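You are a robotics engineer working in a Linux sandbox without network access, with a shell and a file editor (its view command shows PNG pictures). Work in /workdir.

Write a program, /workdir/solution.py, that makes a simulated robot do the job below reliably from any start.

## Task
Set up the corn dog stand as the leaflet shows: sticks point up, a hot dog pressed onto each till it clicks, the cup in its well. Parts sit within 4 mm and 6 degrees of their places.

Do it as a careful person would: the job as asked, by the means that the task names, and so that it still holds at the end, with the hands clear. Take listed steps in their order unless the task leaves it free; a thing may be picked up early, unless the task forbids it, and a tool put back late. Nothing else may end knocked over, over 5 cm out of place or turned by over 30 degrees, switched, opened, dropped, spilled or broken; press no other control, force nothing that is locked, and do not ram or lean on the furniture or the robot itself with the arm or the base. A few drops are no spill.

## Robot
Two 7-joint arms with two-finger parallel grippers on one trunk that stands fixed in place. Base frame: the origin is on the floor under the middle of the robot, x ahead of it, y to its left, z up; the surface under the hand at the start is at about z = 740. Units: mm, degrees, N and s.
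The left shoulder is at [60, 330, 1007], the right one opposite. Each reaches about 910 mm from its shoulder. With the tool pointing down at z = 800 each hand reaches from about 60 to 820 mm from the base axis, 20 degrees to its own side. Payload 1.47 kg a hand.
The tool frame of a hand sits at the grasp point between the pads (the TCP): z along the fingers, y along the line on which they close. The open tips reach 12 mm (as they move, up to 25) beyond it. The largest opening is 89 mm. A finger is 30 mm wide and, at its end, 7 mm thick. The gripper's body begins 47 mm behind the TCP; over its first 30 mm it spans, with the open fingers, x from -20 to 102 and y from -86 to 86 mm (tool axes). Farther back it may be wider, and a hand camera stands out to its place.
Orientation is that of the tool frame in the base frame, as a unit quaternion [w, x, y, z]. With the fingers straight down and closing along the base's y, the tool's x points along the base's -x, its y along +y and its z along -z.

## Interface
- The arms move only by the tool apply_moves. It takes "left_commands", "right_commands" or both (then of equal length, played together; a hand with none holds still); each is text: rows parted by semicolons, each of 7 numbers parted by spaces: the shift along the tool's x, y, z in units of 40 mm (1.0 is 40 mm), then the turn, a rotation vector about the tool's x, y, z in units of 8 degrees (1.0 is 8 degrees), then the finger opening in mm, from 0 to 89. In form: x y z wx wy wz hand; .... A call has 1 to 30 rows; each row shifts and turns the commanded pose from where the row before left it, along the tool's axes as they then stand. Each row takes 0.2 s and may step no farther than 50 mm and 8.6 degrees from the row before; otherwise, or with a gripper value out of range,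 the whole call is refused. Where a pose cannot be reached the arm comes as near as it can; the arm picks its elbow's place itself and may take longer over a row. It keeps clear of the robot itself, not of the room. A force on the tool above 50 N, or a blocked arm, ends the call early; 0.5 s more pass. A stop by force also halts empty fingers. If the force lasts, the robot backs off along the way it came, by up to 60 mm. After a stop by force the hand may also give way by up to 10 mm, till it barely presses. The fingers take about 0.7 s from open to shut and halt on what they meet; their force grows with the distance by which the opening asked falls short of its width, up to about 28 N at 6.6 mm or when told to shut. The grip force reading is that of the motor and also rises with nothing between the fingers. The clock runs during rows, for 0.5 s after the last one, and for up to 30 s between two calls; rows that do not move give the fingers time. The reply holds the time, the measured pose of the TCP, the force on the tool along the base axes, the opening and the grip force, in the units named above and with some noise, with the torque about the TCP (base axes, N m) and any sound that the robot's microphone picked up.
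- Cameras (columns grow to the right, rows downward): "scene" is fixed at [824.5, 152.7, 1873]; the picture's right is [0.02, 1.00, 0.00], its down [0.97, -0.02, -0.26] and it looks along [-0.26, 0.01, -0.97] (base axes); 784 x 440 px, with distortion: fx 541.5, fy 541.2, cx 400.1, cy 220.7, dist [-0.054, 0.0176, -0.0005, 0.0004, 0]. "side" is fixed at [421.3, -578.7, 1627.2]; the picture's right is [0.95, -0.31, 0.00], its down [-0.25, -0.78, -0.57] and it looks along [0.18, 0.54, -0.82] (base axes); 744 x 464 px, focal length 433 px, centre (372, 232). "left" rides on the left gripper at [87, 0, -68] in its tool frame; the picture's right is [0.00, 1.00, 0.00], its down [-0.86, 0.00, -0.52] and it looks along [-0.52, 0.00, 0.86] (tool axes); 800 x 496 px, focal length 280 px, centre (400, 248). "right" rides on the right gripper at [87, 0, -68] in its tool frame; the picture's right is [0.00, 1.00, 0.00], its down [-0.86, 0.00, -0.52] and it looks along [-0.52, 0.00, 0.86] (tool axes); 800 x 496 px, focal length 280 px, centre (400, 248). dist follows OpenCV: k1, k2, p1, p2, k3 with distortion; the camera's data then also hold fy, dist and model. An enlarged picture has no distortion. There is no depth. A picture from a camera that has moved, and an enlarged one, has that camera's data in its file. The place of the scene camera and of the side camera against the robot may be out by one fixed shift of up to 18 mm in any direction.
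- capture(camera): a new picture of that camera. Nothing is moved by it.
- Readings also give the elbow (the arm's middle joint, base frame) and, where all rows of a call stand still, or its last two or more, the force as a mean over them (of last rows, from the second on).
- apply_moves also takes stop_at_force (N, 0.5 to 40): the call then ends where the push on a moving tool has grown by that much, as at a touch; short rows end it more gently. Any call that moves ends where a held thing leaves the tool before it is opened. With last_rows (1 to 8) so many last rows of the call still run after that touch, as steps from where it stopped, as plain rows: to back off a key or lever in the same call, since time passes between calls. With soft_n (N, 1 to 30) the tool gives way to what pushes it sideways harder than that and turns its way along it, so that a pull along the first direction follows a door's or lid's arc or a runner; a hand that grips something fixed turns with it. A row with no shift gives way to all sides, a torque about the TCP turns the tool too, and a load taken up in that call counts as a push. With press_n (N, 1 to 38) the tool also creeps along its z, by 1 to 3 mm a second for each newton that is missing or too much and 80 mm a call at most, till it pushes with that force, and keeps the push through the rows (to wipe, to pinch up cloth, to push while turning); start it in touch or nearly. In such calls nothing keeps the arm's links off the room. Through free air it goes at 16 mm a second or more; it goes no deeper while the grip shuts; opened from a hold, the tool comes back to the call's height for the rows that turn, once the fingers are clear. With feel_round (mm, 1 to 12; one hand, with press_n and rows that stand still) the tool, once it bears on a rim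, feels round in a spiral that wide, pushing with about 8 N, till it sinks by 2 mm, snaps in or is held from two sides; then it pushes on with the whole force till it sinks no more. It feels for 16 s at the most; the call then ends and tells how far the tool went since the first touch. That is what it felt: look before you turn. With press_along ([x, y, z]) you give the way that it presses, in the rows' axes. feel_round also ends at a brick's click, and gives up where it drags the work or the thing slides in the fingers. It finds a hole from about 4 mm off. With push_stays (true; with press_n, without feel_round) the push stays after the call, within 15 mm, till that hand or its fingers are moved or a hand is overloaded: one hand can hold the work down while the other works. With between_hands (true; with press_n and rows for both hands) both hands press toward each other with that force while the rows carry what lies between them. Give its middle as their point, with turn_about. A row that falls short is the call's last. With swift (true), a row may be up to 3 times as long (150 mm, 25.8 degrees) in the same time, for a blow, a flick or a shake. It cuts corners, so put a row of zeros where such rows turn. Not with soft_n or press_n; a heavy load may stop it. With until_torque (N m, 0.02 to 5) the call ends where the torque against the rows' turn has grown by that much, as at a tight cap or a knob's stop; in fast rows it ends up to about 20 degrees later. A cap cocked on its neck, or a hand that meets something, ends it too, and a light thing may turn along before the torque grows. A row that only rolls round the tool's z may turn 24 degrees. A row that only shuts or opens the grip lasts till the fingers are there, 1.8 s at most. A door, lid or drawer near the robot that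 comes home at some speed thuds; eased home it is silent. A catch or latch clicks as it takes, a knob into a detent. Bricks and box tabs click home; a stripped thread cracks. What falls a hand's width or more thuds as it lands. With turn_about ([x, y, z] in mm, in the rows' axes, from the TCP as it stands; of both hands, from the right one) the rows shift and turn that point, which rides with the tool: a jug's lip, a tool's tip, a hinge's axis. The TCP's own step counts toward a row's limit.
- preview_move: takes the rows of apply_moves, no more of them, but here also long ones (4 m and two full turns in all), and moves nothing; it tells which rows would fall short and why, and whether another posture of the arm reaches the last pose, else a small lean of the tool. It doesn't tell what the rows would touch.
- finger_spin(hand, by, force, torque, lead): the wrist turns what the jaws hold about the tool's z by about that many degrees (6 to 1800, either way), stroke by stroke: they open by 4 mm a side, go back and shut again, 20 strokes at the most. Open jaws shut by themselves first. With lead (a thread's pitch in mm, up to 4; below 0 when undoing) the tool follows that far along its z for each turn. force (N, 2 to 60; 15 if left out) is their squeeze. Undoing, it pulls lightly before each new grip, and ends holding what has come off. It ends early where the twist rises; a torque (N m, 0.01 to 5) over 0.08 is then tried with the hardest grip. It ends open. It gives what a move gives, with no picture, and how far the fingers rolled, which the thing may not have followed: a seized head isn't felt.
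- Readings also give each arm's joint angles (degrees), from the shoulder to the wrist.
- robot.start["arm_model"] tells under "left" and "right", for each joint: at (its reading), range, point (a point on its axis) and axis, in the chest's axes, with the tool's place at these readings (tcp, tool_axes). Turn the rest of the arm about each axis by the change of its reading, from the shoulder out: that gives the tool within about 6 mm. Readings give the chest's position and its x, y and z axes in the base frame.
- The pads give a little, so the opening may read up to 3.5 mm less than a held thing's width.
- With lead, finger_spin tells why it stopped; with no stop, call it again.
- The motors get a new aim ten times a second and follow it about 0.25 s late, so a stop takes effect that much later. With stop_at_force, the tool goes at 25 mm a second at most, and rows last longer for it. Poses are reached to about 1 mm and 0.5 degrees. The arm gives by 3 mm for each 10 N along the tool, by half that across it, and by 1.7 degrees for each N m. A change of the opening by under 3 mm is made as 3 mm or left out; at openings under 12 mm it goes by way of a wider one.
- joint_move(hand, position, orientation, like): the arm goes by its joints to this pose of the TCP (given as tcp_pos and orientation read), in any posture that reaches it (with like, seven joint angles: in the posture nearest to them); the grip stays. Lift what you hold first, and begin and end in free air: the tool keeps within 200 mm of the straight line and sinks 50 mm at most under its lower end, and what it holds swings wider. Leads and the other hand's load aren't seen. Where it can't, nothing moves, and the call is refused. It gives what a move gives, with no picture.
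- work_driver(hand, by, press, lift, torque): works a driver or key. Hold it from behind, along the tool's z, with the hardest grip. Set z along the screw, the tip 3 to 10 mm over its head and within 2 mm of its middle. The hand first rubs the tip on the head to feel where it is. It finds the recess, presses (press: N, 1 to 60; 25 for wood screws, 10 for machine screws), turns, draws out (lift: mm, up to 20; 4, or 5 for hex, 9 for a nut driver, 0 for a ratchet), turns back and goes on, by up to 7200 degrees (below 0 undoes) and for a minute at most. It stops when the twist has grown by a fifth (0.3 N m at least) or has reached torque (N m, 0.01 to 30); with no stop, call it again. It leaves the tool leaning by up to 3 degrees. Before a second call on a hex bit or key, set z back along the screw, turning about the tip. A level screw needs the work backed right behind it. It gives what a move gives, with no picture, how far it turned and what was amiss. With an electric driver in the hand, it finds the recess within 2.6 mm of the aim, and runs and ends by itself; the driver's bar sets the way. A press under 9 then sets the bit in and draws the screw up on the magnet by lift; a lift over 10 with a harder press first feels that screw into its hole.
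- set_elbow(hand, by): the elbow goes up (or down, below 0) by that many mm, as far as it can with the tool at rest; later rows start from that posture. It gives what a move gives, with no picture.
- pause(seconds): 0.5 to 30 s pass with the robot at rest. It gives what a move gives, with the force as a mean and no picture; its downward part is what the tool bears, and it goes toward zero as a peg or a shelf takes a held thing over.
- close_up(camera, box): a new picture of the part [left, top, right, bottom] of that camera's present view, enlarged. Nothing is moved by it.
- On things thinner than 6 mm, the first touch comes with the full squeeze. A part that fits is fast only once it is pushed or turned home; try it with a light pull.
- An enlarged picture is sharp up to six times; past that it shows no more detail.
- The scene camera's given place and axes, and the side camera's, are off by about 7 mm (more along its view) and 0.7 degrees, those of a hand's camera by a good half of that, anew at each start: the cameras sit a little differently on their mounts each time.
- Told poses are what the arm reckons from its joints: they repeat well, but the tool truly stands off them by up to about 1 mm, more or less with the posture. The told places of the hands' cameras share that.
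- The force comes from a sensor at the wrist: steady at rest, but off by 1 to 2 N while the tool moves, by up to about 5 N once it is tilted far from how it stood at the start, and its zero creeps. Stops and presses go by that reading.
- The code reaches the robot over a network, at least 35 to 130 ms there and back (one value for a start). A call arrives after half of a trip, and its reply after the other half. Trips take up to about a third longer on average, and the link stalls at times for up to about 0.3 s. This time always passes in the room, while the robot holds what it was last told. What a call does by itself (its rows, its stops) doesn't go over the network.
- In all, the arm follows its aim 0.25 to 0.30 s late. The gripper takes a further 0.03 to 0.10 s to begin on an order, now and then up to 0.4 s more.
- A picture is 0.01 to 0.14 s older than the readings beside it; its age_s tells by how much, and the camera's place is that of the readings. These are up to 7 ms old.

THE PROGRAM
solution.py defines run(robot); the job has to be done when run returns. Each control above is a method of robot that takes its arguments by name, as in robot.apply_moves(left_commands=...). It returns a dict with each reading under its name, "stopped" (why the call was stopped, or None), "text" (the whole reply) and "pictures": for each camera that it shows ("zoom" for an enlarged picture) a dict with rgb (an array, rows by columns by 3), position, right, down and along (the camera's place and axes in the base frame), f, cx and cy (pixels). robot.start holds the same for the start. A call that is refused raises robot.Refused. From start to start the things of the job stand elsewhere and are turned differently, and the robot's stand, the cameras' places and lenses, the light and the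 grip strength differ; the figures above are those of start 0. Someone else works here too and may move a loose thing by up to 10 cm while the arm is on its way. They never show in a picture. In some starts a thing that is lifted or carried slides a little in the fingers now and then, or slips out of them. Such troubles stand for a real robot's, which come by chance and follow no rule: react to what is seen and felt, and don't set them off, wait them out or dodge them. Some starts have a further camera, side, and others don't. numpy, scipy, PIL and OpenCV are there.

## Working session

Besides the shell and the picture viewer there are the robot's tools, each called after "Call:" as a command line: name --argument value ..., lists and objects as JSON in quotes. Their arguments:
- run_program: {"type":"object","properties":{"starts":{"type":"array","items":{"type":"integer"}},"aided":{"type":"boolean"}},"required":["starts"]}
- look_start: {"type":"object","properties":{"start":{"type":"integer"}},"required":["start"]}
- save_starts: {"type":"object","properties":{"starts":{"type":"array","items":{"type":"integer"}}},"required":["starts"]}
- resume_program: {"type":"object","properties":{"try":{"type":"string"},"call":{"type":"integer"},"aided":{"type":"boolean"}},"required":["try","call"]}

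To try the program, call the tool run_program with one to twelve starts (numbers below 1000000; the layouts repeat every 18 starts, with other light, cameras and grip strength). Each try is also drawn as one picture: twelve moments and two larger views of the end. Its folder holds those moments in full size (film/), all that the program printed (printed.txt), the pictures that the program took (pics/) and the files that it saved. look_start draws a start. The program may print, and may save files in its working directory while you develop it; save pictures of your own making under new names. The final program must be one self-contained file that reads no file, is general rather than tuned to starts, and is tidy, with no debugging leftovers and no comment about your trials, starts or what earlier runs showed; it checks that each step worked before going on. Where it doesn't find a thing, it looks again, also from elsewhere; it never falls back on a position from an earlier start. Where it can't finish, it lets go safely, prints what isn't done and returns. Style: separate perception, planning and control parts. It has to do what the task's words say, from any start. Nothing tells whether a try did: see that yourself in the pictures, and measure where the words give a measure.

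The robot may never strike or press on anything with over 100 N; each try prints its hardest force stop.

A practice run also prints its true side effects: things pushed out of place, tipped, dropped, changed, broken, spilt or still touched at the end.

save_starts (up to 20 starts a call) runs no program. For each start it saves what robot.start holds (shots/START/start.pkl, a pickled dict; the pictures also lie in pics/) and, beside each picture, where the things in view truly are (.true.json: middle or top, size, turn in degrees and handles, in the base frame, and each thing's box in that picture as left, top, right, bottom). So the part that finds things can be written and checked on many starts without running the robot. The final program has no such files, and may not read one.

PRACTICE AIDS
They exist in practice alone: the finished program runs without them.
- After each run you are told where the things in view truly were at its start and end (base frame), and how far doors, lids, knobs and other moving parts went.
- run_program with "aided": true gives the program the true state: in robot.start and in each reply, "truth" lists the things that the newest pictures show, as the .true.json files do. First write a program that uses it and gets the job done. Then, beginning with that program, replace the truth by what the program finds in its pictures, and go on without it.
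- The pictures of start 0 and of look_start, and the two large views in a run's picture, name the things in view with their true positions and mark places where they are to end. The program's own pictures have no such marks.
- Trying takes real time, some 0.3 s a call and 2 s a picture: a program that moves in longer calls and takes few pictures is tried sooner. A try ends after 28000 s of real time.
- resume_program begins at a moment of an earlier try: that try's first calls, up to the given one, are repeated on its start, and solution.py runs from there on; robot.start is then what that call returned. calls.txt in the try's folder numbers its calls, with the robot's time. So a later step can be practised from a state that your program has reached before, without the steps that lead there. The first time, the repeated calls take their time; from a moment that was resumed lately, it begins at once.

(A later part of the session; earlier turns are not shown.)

View /tmp/m1.png

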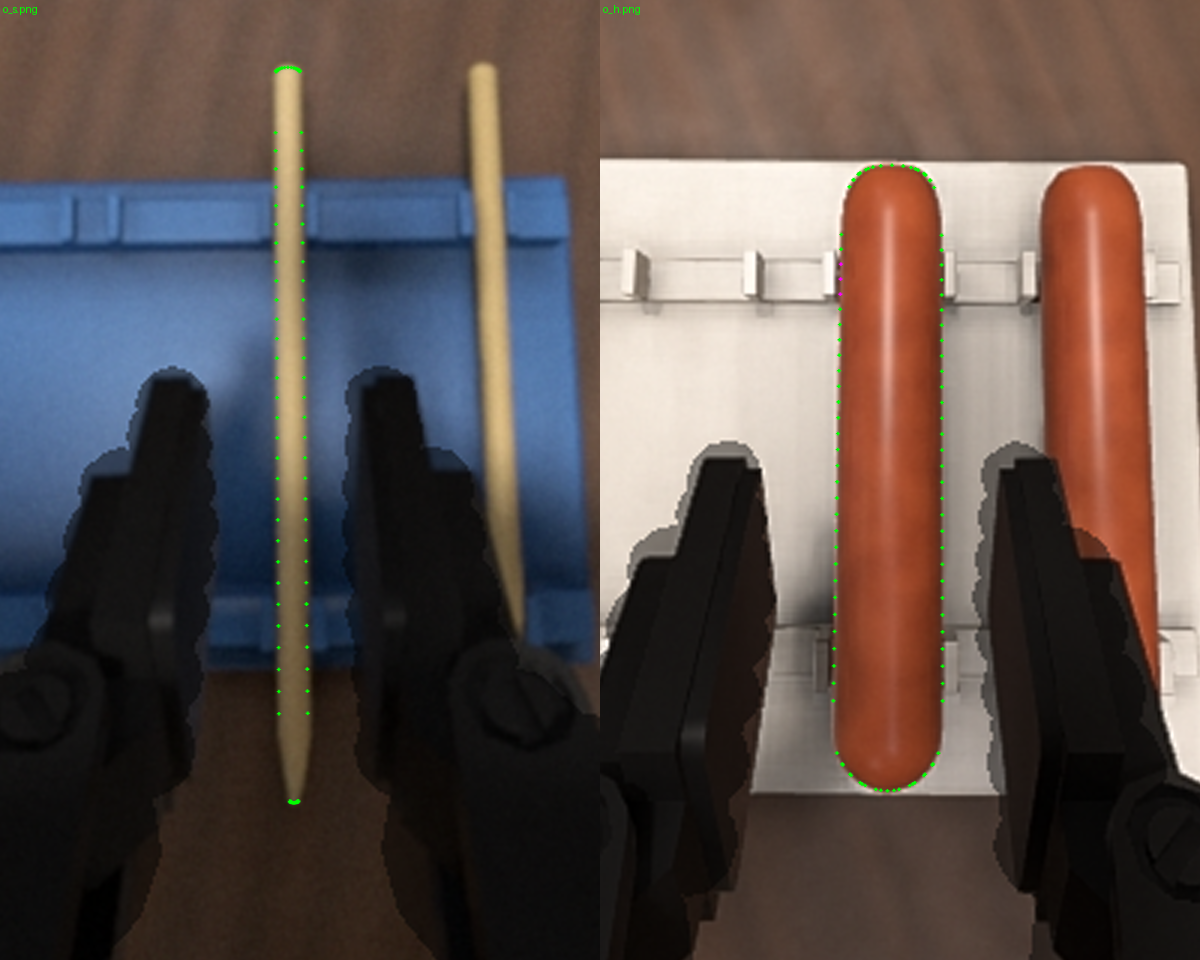

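```bash
cd /workdir && ls . src dev runs && cat src/a_head.py && cat src/b_see.py
```

```text
.:
dev
pics
runs
shots
solution.py
src
start0
summ.py

dev:
aided1.py
all.py
base.py
grid.py
kin.py
lib.py
mont.py
p1.py
p2.py
p3.py
p4.py
p4x.py
p5.py
p6.py
p7.py
plantest.py
reach.py
t1.py
t2.py
t3.py
t4.py
t5.py
t6.py
t7.py
truth.py

runs:
002_start0
003_start0
004_start0
005_start0
006_start0
007_start0
008_start1
008_start2
008_start3
008_start4
008_start5
008_start6
009_start2
010_start2

src:
a_head.py
b_see.py
c_plan.py
d_plan2.py
"""Set up the corn dog stand: six sticks into the block, a hot dog onto each, the cup into its well.

Units are mm, N and radians unless a name says otherwise; places are in the robot's base frame.
The file has five parts: geometry, perception, planning, control and the job itself.
"""
from dataclasses import dataclass, field, replace

import cv2
import numpy as np
from scipy import ndimage
from scipy.optimize import least_squares
from scipy.spatial.transform import Rotation

# ======================================================================================
# Geometry: the parts' dimensions and small helpers
# ======================================================================================

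UP = np.array([0.0, 0.0, 1.0])
HANDS = ("left", "right")
NOMINAL_TABLE_Z = 740.0

BLOCK_SIZE = (360.0, 100.0, 36.0)
HOLE_OFFSETS = -155.0 + 46.0 * np.arange(6)   # along the block, from its middle toward the well
HOLE_RADIUS, HOLE_DEPTH, CHAMFER = 3.5, 30.0, 2.0
WELL_OFFSET, WELL_MOUTH, WELL_DEPTH = 137.0, 32.0, 24.0


@dataclass(frozen=True)
class Kind:
    """A kind of round part."""
    name: str
    radius: float
    length: float
    opening: float        # finger opening for taking it and for letting it go
    profile: tuple        # (distance from the foot, radius) along its outside


STICK = Kind("stick", 3.0, 150.0, 20.0, ((0, 3), (137, 3), (150, 0.9)))
HOT_DOG = Kind("hot dog", 10.7, 125.0, 30.0, ((0, 7), (4, 9.5), (10, 10.7), (114, 10.7), (119, 9.5), (123, 6), (125, 2)))
CUP = Kind("cup", 29.0, 130.0, 67.0, ((0, 29), (130, 29)))


@dataclass(frozen=True)
class Tray:
    """A plate with two notched rails across which six parts lie."""
    length: float
    width: float
    plate: float          # thickness of the plate
    rail_offset: float    # from the middle line to the middle of a rail
    rail_top: float       # height of the pegs on the rails
    part_height: float    # height of the axis of a part in its notches


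STICK_REST = Tray(260.0, 110.0, 6.0, 42.0, 22.0, 21.0)
RIBBED_BOARD = Tray(270.0, 140.0, 6.0, 38.0, 21.0, 20.3)
TRAY_OF = {STICK: STICK_REST, HOT_DOG: RIBBED_BOARD}
RAIL_WIDTH = 10.0
LEAFLET_WIDTH, LEAFLET_DEPTH, LEAFLET_HEIGHT = 440.0, 160.0, 270.0


def unit(vector):
    vector = np.asarray(vector, float)
    return vector / np.linalg.norm(vector, axis=-1, keepdims=True)


def heading(angle):
    return np.array([np.cos(angle), np.sin(angle), 0.0])


def bearing(vector):
    return float(np.arctan2(vector[1], vector[0]))


def turn(rotation_vector):
    return Rotation.from_rotvec(rotation_vector).as_matrix()


def axes_from(z_axis, x_hint):
    """The rotation matrix with this z axis and its x axis nearest to the hint."""
    z = unit(z_axis)
    x = unit(np.asarray(x_hint, float) - z * np.dot(x_hint, z))
    return np.column_stack([x, np.cross(z, x), z])


def angle_between(a, b):
    return float(np.arccos(np.clip(np.dot(unit(a), unit(b)), -1.0, 1.0)))


@dataclass(frozen=True, eq=False)
class Pose:
    """A frame: its origin and its axes as columns."""
    p: np.ndarray
    R: np.ndarray

    def to_base(self, points):
        return np.asarray(points, float) @ self.R.T + self.p

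    def to_local(self, points):
        return (np.asarray(points, float) - self.p) @ self.R

    def shifted(self, shift):
        return Pose(self.p + shift, self.R)

    def __matmul__(self, other):
        return Pose(self.to_base(other.p), self.R @ other.R)

    def inverse(self):
        return Pose(-self.p @ self.R, self.R.T)


def flat_pose(x, y, z, yaw):
    return Pose(np.array([x, y, z], float), turn(UP * yaw))


@dataclass(frozen=True, eq=False)
class Part:
    """A round part: its foot (the end that goes down) and the axis from there to its head."""
    kind: Kind
    foot: np.ndarray
    axis: np.ndarray

    def at(self, distance):
        return self.foot + np.multiply.outer(distance, self.axis)

    @property
    def middle(self):
        return self.at(self.kind.length / 2)

    @property
    def head(self):
        return self.at(self.kind.length)

    def moved(self, pose):
        return Part(self.kind, pose.to_base(self.foot), pose.R @ self.axis)


@dataclass
class Scene:
    """What is known of the table."""
    table_z: float = NOMINAL_TABLE_Z
    block: Pose = None                             # middle of the top face, x toward the well
    trays: dict = field(default_factory=dict)      # Tray -> Pose on the table, x along the rails
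    leaflet: Pose = None                           # middle of its front foot, x toward its back
    cup: Part = None
    loose: list = field(default_factory=list)      # sticks and hot dogs that lie about
    sticks: dict = field(default_factory=dict)     # hole number -> the stick that stands in it
    hot_dogs: dict = field(default_factory=dict)   # hole number -> the hot dog on that stick

    def hole(self, number):
        return self.block.to_base([HOLE_OFFSETS[number], 0.0, 0.0])

    def well(self):
        return self.block.to_base([WELL_OFFSET, 0.0, 0.0])

    def parts(self):
        cups = [self.cup] if self.cup else []
        return [*self.loose, *self.sticks.values(), *self.hot_dogs.values(), *cups]


# ======================================================================================
# Perception: pictures, outlines fitted to their edges, and the search for things
# ======================================================================================

class View:
    """A picture with the pinhole camera that took it; `pose` has the axes right, down, along."""

    def __init__(self, picture, correction=None):
        self.focal = np.array([picture["f"], picture.get("fy", picture["f"])], float)
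        self.centre = np.array([picture["cx"], picture["cy"]], float) - 0.5
        rgb = np.ascontiguousarray(picture["rgb"])
        if np.any(picture.get("dist", 0)):
            lens = np.diag([*self.focal, 1.0])
            lens[:2, 2] = self.centre
            rgb = cv2.undistort(rgb, lens, np.array(picture["dist"], float))
        self.rgb = rgb.astype(np.float32)
        axes = np.column_stack([picture["right"], picture["down"], picture["along"]])
        self.told = Pose(np.array(picture["position"], float), Rotation.from_matrix(axes).as_matrix())
        self.pose = self.told @ correction if correction else self.told
        self.open = np.zeros(rgb.shape[:2], np.float32)     # 1 where nothing of the robot is in the way
        self.open[3:-3, 3:-3] = 1.0

    def project(self, points, pose=None):
        local = (pose or self.pose).to_local(points)
        return self.centre + self.focal * local[..., :2] / np.maximum(local[..., 2:], 1e-3)

    def ray(self, pixels):
        flat = (np.asarray(pixels, float) - self.centre) / self.focal
        return unit(np.concatenate([flat, np.ones_like(flat[..., :1])], -1) @ self.pose.R.T)

    def pixel_size(self, point):
        return float(self.pose.to_local(point)[2] / self.focal[0])

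    def sees(self, points):
        return sample(self.open, self.project(points)) > 0.99

    def hide(self, centres, radii):
        """Mark what lies behind these balls as not to be seen."""
        for centre, radius in zip(centres, radii):
            offset = centre - self.pose.p
            if offset @ self.pose.R[:, 2] > 1.1 * radius:
                across = axes_from(offset, self.pose.R[:, 0])[:, :2]
                ring = centre + radius * circle(12) @ across.T
                cv2.fillConvexPoly(self.open, self.project(ring).clip(-1e4, 1e4).astype(np.int32), 0.0)


def sample(image, pixels):
    """Bilinear values of an image at pixels of any shape; 0 outside it."""
    flat = np.asarray(pixels, np.float32).reshape(-1, 2).clip(-1e4, 1e4)
    count = len(flat)
    grid = np.resize(flat, (count // 4096 + 1, min(count + 1, 4096), 2))
    values = cv2.remap(image, grid, None, cv2.INTER_LINEAR)
    return values.reshape(-1, *image.shape[2:])[:count].reshape(np.shape(pixels)[:-1] + image.shape[2:])


def circle(count):
    angles = np.linspace(0.0, 2 * np.pi, count, endpoint=False)
    return np.column_stack([np.cos(angles), np.sin(angles)])


# ---- outlines: what the edges of a thing look like from an eye ------------------------

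@dataclass
class Outline:
    """Points on visible edges, the edges' directions there, and which of the points show."""
    points: np.ndarray
    tangents: np.ndarray
    shown: np.ndarray

    @staticmethod
    def join(*outlines):
        return Outline(np.vstack([o.points for o in outlines]), np.vstack([o.tangents for o in outlines]),
                       np.concatenate([o.shown for o in outlines]))

    def moved(self, pose):
        return Outline(pose.to_base(self.points), self.tangents @ pose.R.T, self.shown)


def rectangle_outline(length, width, z, spacing=5.0):
    corners = np.array([[1, 1, 0], [-1, 1, 0], [-1, -1, 0], [1, -1, 0]]) * [length / 2, width / 2, 0] + z * UP
    sides = []
    for start, end in zip(corners, np.roll(corners, 1, 0)):
        points = np.linspace(start, end, int(np.linalg.norm(end - start) / spacing))[1:-1]
        sides.append(Outline(points, np.tile(unit(end - start), (len(points), 1)), np.ones(len(points), bool)))
    return Outline.join(*sides)


def ring_outline(centre, radius, count):
    spokes = np.column_stack([circle(count), np.zeros(count)])
    return Outline(centre + radius * spokes, np.cross(UP, spokes), np.ones(count, bool))


def block_outline(block, eye, holes):
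    """The edges of the block's top, of its well and of these holes."""
    eye = block.to_local(eye)
    edges = [rectangle_outline(*BLOCK_SIZE[:2], 0.0), ring_outline([WELL_OFFSET, 0, 0], WELL_MOUTH, 24)]
    for number in holes:
        mouth = np.array([HOLE_OFFSETS[number], 0.0, 0.0])
        throat = ring_outline(mouth - CHAMFER * UP, HOLE_RADIUS, 12)
        exits = throat.points + (eye - throat.points) * CHAMFER / (eye[2] + CHAMFER)
        throat.shown = np.linalg.norm(exits - mouth, axis=1) < HOLE_RADIUS + CHAMFER - 0.3
        edges.append(throat)
    return Outline.join(*edges).moved(block)


def side_outline(part, eye, distances):
    """Both sides of a part's cylinder, at these distances from its foot."""
    offset = eye - part.foot
    toward = offset - part.axis * (offset @ part.axis)
    cosine = min(part.kind.radius / np.linalg.norm(toward), 1.0)
    toward, side = cosine * unit(toward), np.sqrt(1 - cosine ** 2) * unit(np.cross(part.axis, toward))
    points = np.vstack([part.at(distances) + part.kind.radius * (toward + way * side) for way in (1, -1)])
    return Outline(points, np.tile(part.axis, (len(points), 1)), np.ones(len(points), bool))


def end_outline(part, eye, way, count=11):
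    """The silhouette round the part's foot (way -1) or head (way 1)."""
    ray = unit((part.head if way > 0 else part.foot) - eye)
    side = unit(np.cross(part.axis, ray))
    angles = np.linspace(-1.15, 1.15, count)[:, None]
    normals = way * np.cos(angles) * np.cross(ray, side) + np.sin(angles) * side
    along = normals @ part.axis
    spokes = normals - along[:, None] * part.axis
    across = np.maximum(np.linalg.norm(spokes, axis=1), 1e-6)
    distances, radii = np.array(part.kind.profile).T
    outermost = np.argmax(np.outer(along, distances) + np.outer(across, radii), 1)
    points = part.at(distances[outermost]) + spokes * (radii[outermost] / across)[:, None]
    return Outline(points, np.cross(normals, ray), np.ones(count, bool))


# ---- fitting an outline to the edges in pictures --------------------------------------

EDGE_CONTRAST = 2.0        # grey levels per pixel that count as an edge


def in_picture(view, outline):
    """The outline's pixels, its normals there, and which of its points can be seen."""
    pixels = view.project(outline.points)
    planes = np.cross(outline.tangents, outline.points - view.pose.p) @ view.pose.R
    return pixels, unit(planes[:, :2] + 1e-9), outline.shown & (sample(view.open, pixels) > 0.99)


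def nearest_edges(view, pixels, normals, reach):
    """Along each normal, how far off the best edge within reach lies, and its contrast."""
    offsets = np.arange(-reach - 2.5, reach + 2.6, 0.5)
    lines = pixels[:, None] + offsets[:, None] * normals[:, None]
    beside = (normals[:, ::-1] * [1, -1])[:, None]
    colours = sum(sample(view.rgb, lines + step * beside) for step in (-1.0, 0.0, 1.0)) / 3
    slope = 2 * np.sqrt((ndimage.gaussian_filter1d(colours, 1.6, 1, order=1) ** 2).mean(2))
    before, here, after = slope[:, 4:-6], slope[:, 5:-5], slope[:, 6:-4]
    offsets = offsets[5:-5]
    merit = here * np.exp(-(offsets / reach) ** 2) * ((here > before) & (here >= after))
    best = np.arange(len(pixels)), merit.argmax(1)
    bend = np.minimum(before - 2 * here + after, -1e-6)[best]
    offset = offsets[best[1]] + np.clip(0.25 * (before - after)[best] / bend, -0.25, 0.25)
    return offset, here[best] * (merit[best] > 0)


@dataclass
class Fit:
    values: np.ndarray
    spread: np.ndarray      # how uncertain each value is
    seen: np.ndarray        # for each point of the outline: could it be seen
    matched: np.ndarray     # and does an edge run through it

    def support(self, which=slice(None)):
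        return self.matched[which].sum() / max(self.seen[which].sum(), 1)


def fit_outline(views, outline_of, spread, reaches, start=None):
    """The values for which outline_of(values, view) runs along the pictures' edges.

    The values are expected to be 0 give or take spread; edges are sought within each reach (pixels)
    in turn.
    """
    spread = np.asarray(spread, float)
    values = np.zeros(len(spread)) if start is None else np.array(start, float)

    def pixels_at(trial):
        return np.vstack([view.project(outline_of(trial, view).points) for view in views])

    for reach in reaches:
        found = []
        for view in views:
            pixels, normals, seen = in_picture(view, outline_of(values, view))
            found.append((pixels, normals, seen, *nearest_edges(view, pixels, normals, reach)))
        pixels, normals, seen, offsets, contrast = (np.concatenate(column) for column in zip(*found))
        steps = np.diag(spread * 1e-3)
        slopes = np.column_stack([((pixels_at(values + step) - pixels) * normals).sum(1) for step in steps]) * 1e3
        trust = seen * np.clip(contrast / EDGE_CONTRAST - 0.5, 0.0, 1.0)
        change, misfit = np.zeros(len(spread)), offsets
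        for tolerance in np.geomspace(reach, max(0.5, reach / 6), 6):
            weights = trust / (1 + (misfit / tolerance) ** 2) ** 2
            normal = slopes.T @ (weights[:, None] * slopes) + np.eye(len(spread))
            change = np.linalg.solve(normal, slopes.T @ (weights * offsets) - values / spread)
            misfit = offsets - slopes @ change
        values = values + change * spread
    return Fit(values, spread * np.sqrt(np.diag(np.linalg.inv(normal))), seen,
               seen & (contrast > EDGE_CONTRAST) & (np.abs(misfit) < 1.0))


def nudge(values):
    """The small motion with this shift and this rotation vector."""
    return Pose(np.asarray(values[:3], float), turn(values[3:6]))


def slid(pose, values):
    """The level pose shifted along its own x, y and z and turned about its z."""
    return pose @ flat_pose(*values[:4])
```

```bash
cd /workdir && cat src/c_plan.py && cat src/d_plan2.py
```

```text
# ======================================================================================
# Planning: arm model, clearance, grasps and paths
# ======================================================================================

JOINT_MARGIN = np.radians(7.0)
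TRANSIT_CLEARANCE = 14.0


class ArmModel:
    """Forward and inverse kinematics of one arm, for many postures at once."""

    def __init__(self, model, chest):
        self.reference = np.radians(model["at"])
        self.low, self.high = np.radians(np.array(model["range"], float)).T
        self.points = chest.to_base(model["point"])
        self.axes = unit(np.array(model["axis"], float) @ chest.R.T)
        tool_axes = Rotation.from_matrix(np.array(model["tool_axes"], float).T).as_matrix()
        self.tool = chest @ Pose(np.array(model["tcp"], float), tool_axes)
        self.skew = np.cross(np.eye(3), self.axes[:, None, :])
        self._tabulate_postures()

    def _tabulate_postures(self):
        low = np.maximum(self.low, np.radians([-110, -40, -110, 35, -170, -90, -170]))
        high = np.minimum(self.high, np.radians([110, 95, 110, 165, 170, 150, 170]))
        postures = np.random.default_rng(0).uniform(low, high, (60000, 7))
        tcp, axes, joints, _ = self.forward(postures)
        useful = (tcp[:, 0] > 200) & (tcp[:, 2] > 650) & (axes[:, 2, 2] < 0.2) & (joints[:, 3, 2] > 1030)
        self.table = postures[useful]
        self.table_keys = self._keys(tcp[useful], axes[useful])

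    @staticmethod
    def _keys(tcp, axes):
        wrist = tcp - 240.0 * axes[:, :, 2]
        return np.hstack([wrist / 250.0, axes[:, :, 2], 0.6 * axes[:, :, 0]])

    def forward(self, postures):
        """TCP, tool axes, and a point and the direction of each joint's axis."""
        change = np.atleast_2d(postures) - self.reference
        count = len(change)
        axes, shift = np.tile(np.eye(3), (count, 1, 1)), np.zeros((count, 3))
        points, directions = np.empty((count, 7, 3)), np.empty((count, 7, 3))
        for j, skew in enumerate(self.skew):
            points[:, j] = axes @ self.points[j] + shift
            directions[:, j] = axes @ self.axes[j]
            angle = change[:, j, None, None]
            axes = axes @ (np.eye(3) + np.sin(angle) * skew + (1 - np.cos(angle)) * (skew @ skew))
            shift = points[:, j] - axes @ self.points[j]
        return axes @ self.tool.p + shift, axes @ self.tool.R, points, directions

    def pose(self, posture):
        tcp, axes, _, _ = self.forward(posture)
        return Pose(tcp[0], axes[0])

    def solve(self, tcp, axes, seeds, rounds=25, margin=JOINT_MARGIN):
        """Postures near the seeds that reach the poses, and which of them truly do."""
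        low, high = self.low + margin, self.high - margin
        postures = np.clip(np.atleast_2d(seeds), low, high)
        for remaining in range(rounds, -1, -1):
            at, now, points, directions = self.forward(postures)
            twist = Rotation.from_matrix(axes @ now.transpose(0, 2, 1)).as_rotvec()
            error = np.hstack([(tcp - at) / 250.0, twist])
            size = (error ** 2).sum(1)
            if remaining == 0 or size.max() < 1e-8:
                return postures, size < 1e-5
            jacobian = np.concatenate([np.cross(directions, at[:, None] - points) / 250.0, directions], 2)
            step = self._damped_step(jacobian, error, size)
            stuck = ((postures <= low) & (step < 0)) | ((postures >= high) & (step > 0))
            if stuck.any():
                step = self._damped_step(jacobian * ~stuck[:, :, None], error, size)
            step *= 0.5 / np.maximum(np.abs(step).max(1, keepdims=True), 0.5)
            postures = np.clip(postures + step, low, high)

    @staticmethod
    def _damped_step(jacobian, error, size):
        normal = jacobian.transpose(0, 2, 1) @ jacobian + (1e-4 + 0.05 * size)[:, None, None] * np.eye(6)
        return (jacobian @ np.linalg.solve(normal, error[:, :, None]))[:, :, 0]

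    def seeds(self, pose, count):
        distance = ((self.table_keys - self._keys(pose.p[None], pose.R[None])) ** 2).sum(1)
        return self.table[np.argpartition(distance, count)[:count]]

    def strain(self, postures):
        """How awkward postures are: near a joint's end, stretched, wrist straight or elbow low."""
        degrees = np.degrees(postures)
        room = np.degrees(np.minimum(postures - self.low, self.high - postures))
        elbow_z = self.forward(postures)[2][:, 3, 2]
        return ((np.clip(22 - room, 0, None) ** 2).sum(1) / 250
                + np.clip(52 - degrees[:, 3], 0, None) ** 2 / 150
                + np.clip(25 - np.abs(degrees[:, 5]), 0, None) ** 2 / 300
                + np.clip(1200 - elbow_z, 0, None) ** 2 / 15000
                + np.clip(-degrees[:, 1] - 20, 0, None) ** 2 / 1000)

    def link_balls(self, postures):
        """Balls that cover the arm from the shoulder to the wrist: centres and radii."""
        _, axes, points, directions = self.forward(postures)
        shoulder, elbow, wrist = points[:, 1], points[:, 3], points[:, 5]
        forearm = directions[:, 4] * np.sign(((elbow - wrist) * directions[:, 4]).sum(1))[:, None]
        centres = [shoulder - 200 * UP, shoulder - 100 * UP, shoulder, (shoulder + points[:, 2]) / 2,
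                   points[:, 2], elbow]
        centres += [wrist + distance * forearm for distance in (300, 230, 160, 90, 0)]
        centres.append(points[:, 6] - 85 * axes[:, :, 2])
        return np.stack(centres, 1), np.array([70, 70, 90, 80, 75, 85, 62, 58, 58, 72, 72, 56], float)


def finger_reach(opening):
    """How far the fingertips stand beyond the TCP; the fingers swing on links."""
    return np.sqrt(50.0 ** 2 - ((opening - 21.0) / 2) ** 2) - 25.0


def hand_balls(opening):
    """Balls that cover the gripper, in the tool frame; those of the bulky parts are generous."""
    tip, half = finger_reach(opening), opening / 2
    balls = []
    for side in (-1, 1):
        balls += [(x, side * (half + 3.5), tip - back, 3.5)
                  for x in (-11.5, -4, 4, 11.5) for back in (3.5, 10, 18, 27, 36)]
        balls += [(x, side * (half + 9.5), tip - back, 4.0) for x in (-4.5, 4.5) for back in (12, 20, 28, 36)]
        knuckle = np.array([half + 10, tip - 49])
        corner = np.array([half + 45 - 0.11 * opening, tip - 67 - 0.17 * opening])
        balls += [(x, side * y, z, 8.5) for x in (-6, 6) for y, z in np.linspace(knuckle, corner, 5)]
    balls += [(x, y, -62, 21) for x in (-5, 11) for y in (-36, -18, 0, 18, 36)]
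    balls += [(0, y, -90, 34) for y in (-27, 0, 27)]
    balls += [(0, y, z, 42) for y in (-16, 16) for z in (-120, -150)]
    balls += [(0, 0, z, 48) for z in (-185, -220)]
    balls += [(-45, y, z, 19) for y in (-6, 6) for z in (-88, -112)]
    balls += [(91, 0, -81, 27), (68, 0, -101, 13), (50, 0, -112, 13)]
    balls = np.array(balls, float)
    return balls[:, :3], balls[:, 3]


def part_balls(part):
    kind = part.kind
    inset = kind.radius * (0.3 if kind is CUP else 1.0)
    count = int(kind.length / max(kind.radius, 8.0)) + 1
    return part.at(np.linspace(inset, kind.length - inset, count)), np.full(count, kind.radius)


class Obstacles:
    """The table and what stands on it, as solids with a distance to any point."""

    def __init__(self, scene, without=()):
        self.table_z = scene.table_z
        self.parts = [part for part in scene.parts() if not any(part is other for other in without)]
        self.boxes = []
        if scene.block:
            self._add_box(scene.block, (0, 0, -BLOCK_SIZE[2] / 2), BLOCK_SIZE)
        for tray, pose in scene.trays.items():
            self._add_box(pose, (0, 0, tray.plate / 2), (tray.length, tray.width, tray.plate))
            for side in (-1, 1):
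                self._add_box(pose, (0, side * tray.rail_offset, tray.rail_top / 2),
                              (tray.length, RAIL_WIDTH, tray.rail_top))
        if scene.leaflet:
            slope = np.array([LEAFLET_DEPTH, 0.0, LEAFLET_HEIGHT])
            face = scene.leaflet @ Pose(slope / 2, axes_from(slope, [1, 0, 0]))
            self._add_box(face, (90, 0, 0), (200, LEAFLET_WIDTH + 20, np.linalg.norm(slope) + 20))

    def _add_box(self, pose, centre, size):
        self.boxes.append((Pose(pose.to_base(centre), pose.R), np.array(size) / 2))

    def clearance(self, centres, radii):
        """For each set of balls (the last two axes of centres), its least gap to anything."""
        flat = centres.reshape(-1, 3)
        sizes = np.broadcast_to(radii, centres.shape[:-1]).ravel()
        gap = flat[:, 2] - self.table_z
        low = np.flatnonzero(gap - sizes < 340.0)
        points, nearest = flat[low], gap[low]
        for pose, half in self.boxes:
            nearest = np.minimum(nearest, self._outside(np.abs(pose.to_local(points)) - half))
        for part in self.parts:
            offset = points - part.middle
            along = offset @ part.axis
            across = np.sqrt(np.maximum((offset ** 2).sum(1) - along ** 2, 0.0))
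            beyond = np.column_stack([across - part.kind.radius, np.abs(along) - part.kind.length / 2])
            nearest = np.minimum(nearest, self._outside(beyond))
        gap[low] = nearest
        return (gap - sizes).reshape(centres.shape[:-1]).min(-1)

    @staticmethod
    def _outside(beyond):
        return np.sqrt((np.maximum(beyond, 0.0) ** 2).sum(1)) + np.minimum(beyond.max(1), 0.0)

    def hand_clearance(self, poses, opening, load=None):
        """The least gap of the gripper, and of the part that it holds, at each pose."""
        centres, radii = loaded_hand_balls(opening, load)
        return self.clearance(np.stack([pose.to_base(centres) for pose in poses]), radii)


def loaded_hand_balls(opening, load):
    balls = [hand_balls(opening)] + ([part_balls(load)] if load else [])
    return np.vstack([b[0] for b in balls]), np.concatenate([b[1] for b in balls])


@dataclass
class Stroke:
    """A run of straight tool moves, and the posture in which to begin it."""
    cost: float
    poses: list
    posture: np.ndarray
    load: Part = None       # the part in the tool frame


def grasp_pose(part, approach, lean, distance, depth):
    """The tool across the part, leaning so that its fingers and its camera face the part's foot.

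    The part's axis crosses the tool's at that distance from the foot and that depth beyond the TCP.
    """
    z_axis = np.cos(lean) * approach - np.sin(lean) * part.axis
    axes = axes_from(z_axis, -np.cos(lean) * part.axis - np.sin(lean) * approach)
    return Pose(part.at(distance) - depth * z_axis, axes)


def pose_for(load, goal, direction):
    """The tool pose that brings the held part to the goal, with the fingers facing that way."""
    in_tool = axes_from(load.axis, np.cross([0.0, 1.0, 0.0], load.axis))
    axes = axes_from(goal.axis, direction) @ in_tool.T
    return Pose(goal.foot - axes @ load.foot, axes)


def between(start, end, count):
    return [start.shifted(share * (end.p - start.p)) for share in np.linspace(0, 1, count)]


def shortfall(value, wanted):
    return np.clip(1.0 - np.asarray(value) / wanted, 0.0, None)


class Planner:
    """Chooses grasps, ways of setting a part in, and paths between them."""

    HOVER = 60.0            # from where a grasp is approached
    LIFT = 60.0
    BACK_OFF = 55.0

    def __init__(self, scene, models, posture_of):
        self.scene, self.models, self.posture_of = scene, models, posture_of

    # ---- postures -----------------------------------------------------------------

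    def _body_clearance(self, hand, postures, obstacles, opening=40.0, load=None):
        """The least gap of the arm to the room, and of arm and hand to the rest of the robot."""
        model, other = self.models[hand], HANDS[hand == "left"]
        links, link_radii = model.link_balls(postures)
        gap = obstacles.clearance(links[:, 3:], link_radii[3:])
        centres, radii = loaded_hand_balls(opening, load)
        bulky = (radii > 15) | (np.arange(len(radii)) % 6 == 0)
        centres, radii = centres[bulky], radii[bulky]
        tcp, axes, _, _ = model.forward(postures)
        gripper = tcp[:, None] + centres @ axes.transpose(0, 2, 1)
        their_links, their_radii = self.models[other].link_balls(self.posture_of(other))
        their_hand = self.models[other].pose(self.posture_of(other)).to_base([[0, 0, -30], [30, 0, -110]])
        theirs = np.vstack([their_links[0], their_hand])
        their_radii = np.append(their_radii, [90.0, 90.0])

        def gaps(a, a_radii, b, b_radii):
            distance = np.linalg.norm(a[:, :, None] - b[:, None], axis=3)
            return (distance - a_radii[:, None] - b_radii).min((1, 2))

        moving, moving_radii = np.hstack([links[:, 3:], gripper]), np.append(link_radii[3:], radii)
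        return np.minimum.reduce([gap, gaps(moving, moving_radii, theirs[None], their_radii),
                                  gaps(gripper, radii, links[:, :8], link_radii[:8]),
                                  gaps(links[:, 8:], link_radii[8:], links[:, :3], link_radii[:3])])

    def best_stroke(self, hand, options, obstacles, near=None, limit=24):
        """Of (cost, poses, load) options, the cheapest that the arm can follow; None if none."""
        options = sorted(options, key=lambda option: option[0])
        model = self.models[hand]
        near = self.posture_of(hand) if near is None else near
        best = None
        for first in range(0, len(options), limit):
            batch = options[first:first + limit]
            if best and best.cost <= batch[0][0] + 0.5:
                break
            seeds = np.stack([np.vstack([near, model.seeds(poses[0], 13)]) for _, poses, _ in batch])
            count = seeds.shape[1]
            postures = seeds.reshape(-1, 7)
            worst, path = np.zeros(len(postures)), []
            for step in range(len(batch[0][1])):
                tcp = np.repeat([poses[step].p for _, poses, _ in batch], count, 0)
                axes = np.repeat([poses[step].R for _, poses, _ in batch], count, 0)
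                postures, reached = model.solve(tcp, axes, postures, 10 if path else 25)
                reached &= self._body_clearance(hand, postures, obstacles) > 5.0
                if path:
                    reached &= np.abs(postures - path[-1]).max(1) < np.radians(45)
                worst = np.maximum(worst, np.where(reached, model.strain(postures), np.inf))
                path.append(postures)
            costs = (np.repeat([cost for cost, _, _ in batch], count) + worst
                     + 0.04 * ((path[0] - near) ** 2).sum(1))
            index = int(np.argmin(costs))
            if costs[index] < (best.cost if best else np.inf):
                _, poses, load = batch[index // count]
                best = Stroke(costs[index], poses, path[0][index], load)
        return best

    def best_pose(self, hand, options, opening, load=None):
        """Of (cost, pose) options in free air, the cheapest that is clear and in reach."""
        obstacles = Obstacles(self.scene)
        gaps = obstacles.hand_clearance([pose for _, pose in options], opening, load)
        clear = [(cost, [pose], load) for (cost, pose), gap in zip(options, gaps) if gap > 25.0]
        return self.best_stroke(hand, clear, obstacles)

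    # ---- taking a part ------------------------------------------------------------

    def take_options(self, part, lean, distances):
        """Ways to take a lying part at this lean: (cost, [hover, grasp, lifted], load)."""
        obstacles, kind = Obstacles(self.scene, without=[part]), part.kind
        down = unit(part.axis * part.axis[2] - UP)
        side = np.cross(part.axis, down)
        tip = finger_reach(kind.opening)
        overlaps = np.array([13.5, 12.0, 10.5, 9.0, 7.5, 6.0, 4.5, 3.0, 1.8])
        corner = 15.0 * np.sin(lean) - 3.5 * (np.sin(lean) + np.cos(lean) - 1)
        depths = tip - (overlaps - corner) / np.cos(lean)
        options = []
        for roll in np.radians([0, -8, 8, -16, 16, -24, 24, -32, 32, -40, 40]):
            approach = np.cos(roll) * down + np.sin(roll) * side
            for preference, distance in enumerate(distances):
                poses = [grasp_pose(part, approach, lean, distance, depth) for depth in depths]
                gaps = obstacles.hand_clearance(poses, kind.opening)
                fitting = np.flatnonzero((gaps >= np.minimum(2.4, 0.35 * overlaps)) & (depths < tip + 1))
                if not len(fitting):
                    continue
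                grasp, overlap = poses[fitting[0]], overlaps[fitting[0]]
                hover, lifted = grasp.shifted(-self.HOVER * approach), grasp.shifted(self.LIFT * UP)
                way_in = obstacles.hand_clearance(between(grasp, hover, 6), kind.opening)
                way_out = obstacles.hand_clearance(between(grasp, lifted, 6), 2 * kind.radius)
                if min(way_in.min(), way_out.min()) < min(way_in[0], 2.0) - 0.1:
                    continue
                room = min(way_in[3:].min(), way_out[3:].min())
                cost = (0.15 * preference + 3.0 * roll ** 2 + 5.0 * shortfall(overlap, 13.0) ** 2
                        + 3.0 * shortfall(room, 16.0))
                options.append((float(cost), [hover, grasp, lifted], part.moved(grasp.inverse())))
        return options

    def cup_options(self, cup, lean):
        """Ways to take the standing cup near its rim."""
        obstacles, options = Obstacles(self.scene, without=[cup]), []
        for yaw in np.radians(np.arange(0, 360, 15)):
            grasp = grasp_pose(cup, heading(yaw), lean, CUP.length - 20.0, 2.0)
            hover, lifted = grasp.shifted(self.HOVER * UP), grasp.shifted(self.LIFT * UP)
            room = obstacles.hand_clearance(between(grasp, hover, 3), 89.0).min()
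            if room > 4.0:
                cost = 3.0 * float(shortfall(room, 25.0))
                options.append((cost, [hover, grasp, lifted], cup.moved(grasp.inverse())))
        return options

    # ---- setting a part in --------------------------------------------------------

    def seat_options(self, load, goal, travel, without=()):
        """Ways to lower the held part by travel onto its goal: (cost, [above, seated, away], load)."""
        kind, obstacles = load.kind, Obstacles(self.scene, without=without)
        options = []
        for yaw in bearing(self.scene.block.R[:, 0]) + np.radians(np.arange(0, 360, 10)):
            seated = pose_for(load, goal, heading(yaw))
            above = seated.shifted(travel * UP)
            out = UP if kind is CUP else unit(0.35 * UP - heading(yaw))
            away = seated.shifted(self.BACK_OFF * out)
            room = min(obstacles.hand_clearance(between(seated, above, 4), 2 * kind.radius).min(),
                       obstacles.hand_clearance(between(seated, away, 4), kind.opening).min())
            if room > 1.5:
                cost = 5.0 * shortfall(room, 7.0) ** 2 + 1.5 * shortfall(room, 22.0)
                options.append((float(cost), [above, seated, away], load))
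        return options

    # ---- paths --------------------------------------------------------------------

    def path(self, hand, goal, opening, load=None):
        """Postures through which the arm gets to the goal posture in the clear; None if none."""
        model, start = self.models[hand], self.posture_of(hand)
        obstacles = Obstacles(self.scene)
        nodes = [start, goal, *self._detours(model, start), *self._detours(model, goal)]
        nodes += self._detours(model, (start + goal) / 2)
        nodes = np.array(nodes)
        room = np.minimum(self._gaps(hand, nodes, obstacles, opening, load), TRANSIT_CLEARANCE + 4)
        usable = [i for i in range(len(nodes)) if i < 2 or room[i] > TRANSIT_CLEARANCE]
        lengths = np.linalg.norm(nodes[:, None] - nodes, axis=2) + 0.4
        routes = [[0, 1]] + [[0, i, 1] for i in usable[2:]]
        routes += [[0, i, j, 1] for i in usable[2:] for j in usable[2:] if i != j]
        routes.sort(key=lambda route: sum(lengths[i, j] for i, j in zip(route, route[1:])))
        verdicts = {}
        for route in routes:
            legs = list(zip(route, route[1:]))
            if not all(verdicts.get(leg, True) for leg in legs):
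                continue
            for i, j in legs:
                if (i, j) not in verdicts:
                    verdicts[i, j] = self._leg_is_clear(hand, nodes[i], nodes[j], room[i], room[j],
                                                        obstacles, opening, load)
                if not verdicts[i, j]:
                    break
            else:
                return [step for i, j in legs for step in self._short_legs(model, nodes[i], nodes[j], load)]
        return None

    @staticmethod
    def _detours(model, posture):
        """Postures that hold the tool higher, or drawn back, from where this one holds it."""
        pose = model.pose(posture)
        back, home = -pose.R[:, 2], unit((model.points[0] - pose.p) * [1, 1, 0])
        shifts = np.array([60 * UP, 130 * UP, 210 * UP, 300 * UP, 80 * back, 80 * back + 110 * UP,
                           120 * home + 120 * UP, 200 * home + 240 * UP])
        found, reached = model.solve(pose.p + shifts, pose.R, np.tile(posture, (len(shifts), 1)))
        return list(found[reached])

    def _gaps(self, hand, postures, obstacles, opening, load):
        tcp, axes, _, _ = self.models[hand].forward(postures)
        poses = [Pose(p, R) for p, R in zip(tcp, axes)]
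        return np.minimum(obstacles.hand_clearance(poses, opening, load),
                          self._body_clearance(hand, postures, obstacles, opening, load))

    def _leg_is_clear(self, hand, start, end, start_room, end_room, obstacles, opening, load):
        count = int(np.abs(end - start).sum() / np.radians(2.5)) + 4
        postures = np.linspace(start, end, count)
        tcp = self.models[hand].forward(postures)[0]
        from_start = np.linalg.norm(tcp - tcp[0], axis=1)
        from_end = np.linalg.norm(tcp - tcp[-1], axis=1)
        wanted = np.minimum.reduce([TRANSIT_CLEARANCE + 0.1 * np.minimum(from_start, from_end).clip(0, 150),
                                    start_room - 2 + 0.1 * from_start, end_room - 2 + 0.1 * from_end])
        return all((self._gaps(hand, postures[part], obstacles, opening, load) >= wanted[part]).all()
                   for part in (slice(None, None, 6), slice(None)))

    def _short_legs(self, model, start, end, load):
        """Split a leg until the tool keeps near the direct way, as a joint move asks."""
        tcp, axes, _, _ = model.forward(np.linspace(start, end, 21))
        bulge = np.linalg.norm(tcp - np.linspace(tcp[0], tcp[-1], 21), axis=1).max()
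        sag = min(tcp[0, 2], tcp[-1, 2]) - tcp[:, 2].min()
        turns = Rotation.from_matrix(axes[0].T @ axes)
        direct = Rotation.from_rotvec(np.linspace(np.zeros(3), turns[-1].as_rotvec(), 21))
        wobble = (direct.inv() * turns).magnitude().max()
        if bulge < 140.0 and sag < 30.0 and (load is None or wobble < np.radians(4.5)):
            return [end]
        middle = (start + end) / 2
        return self._short_legs(model, start, middle, load) + self._short_legs(model, middle, end, load)
```

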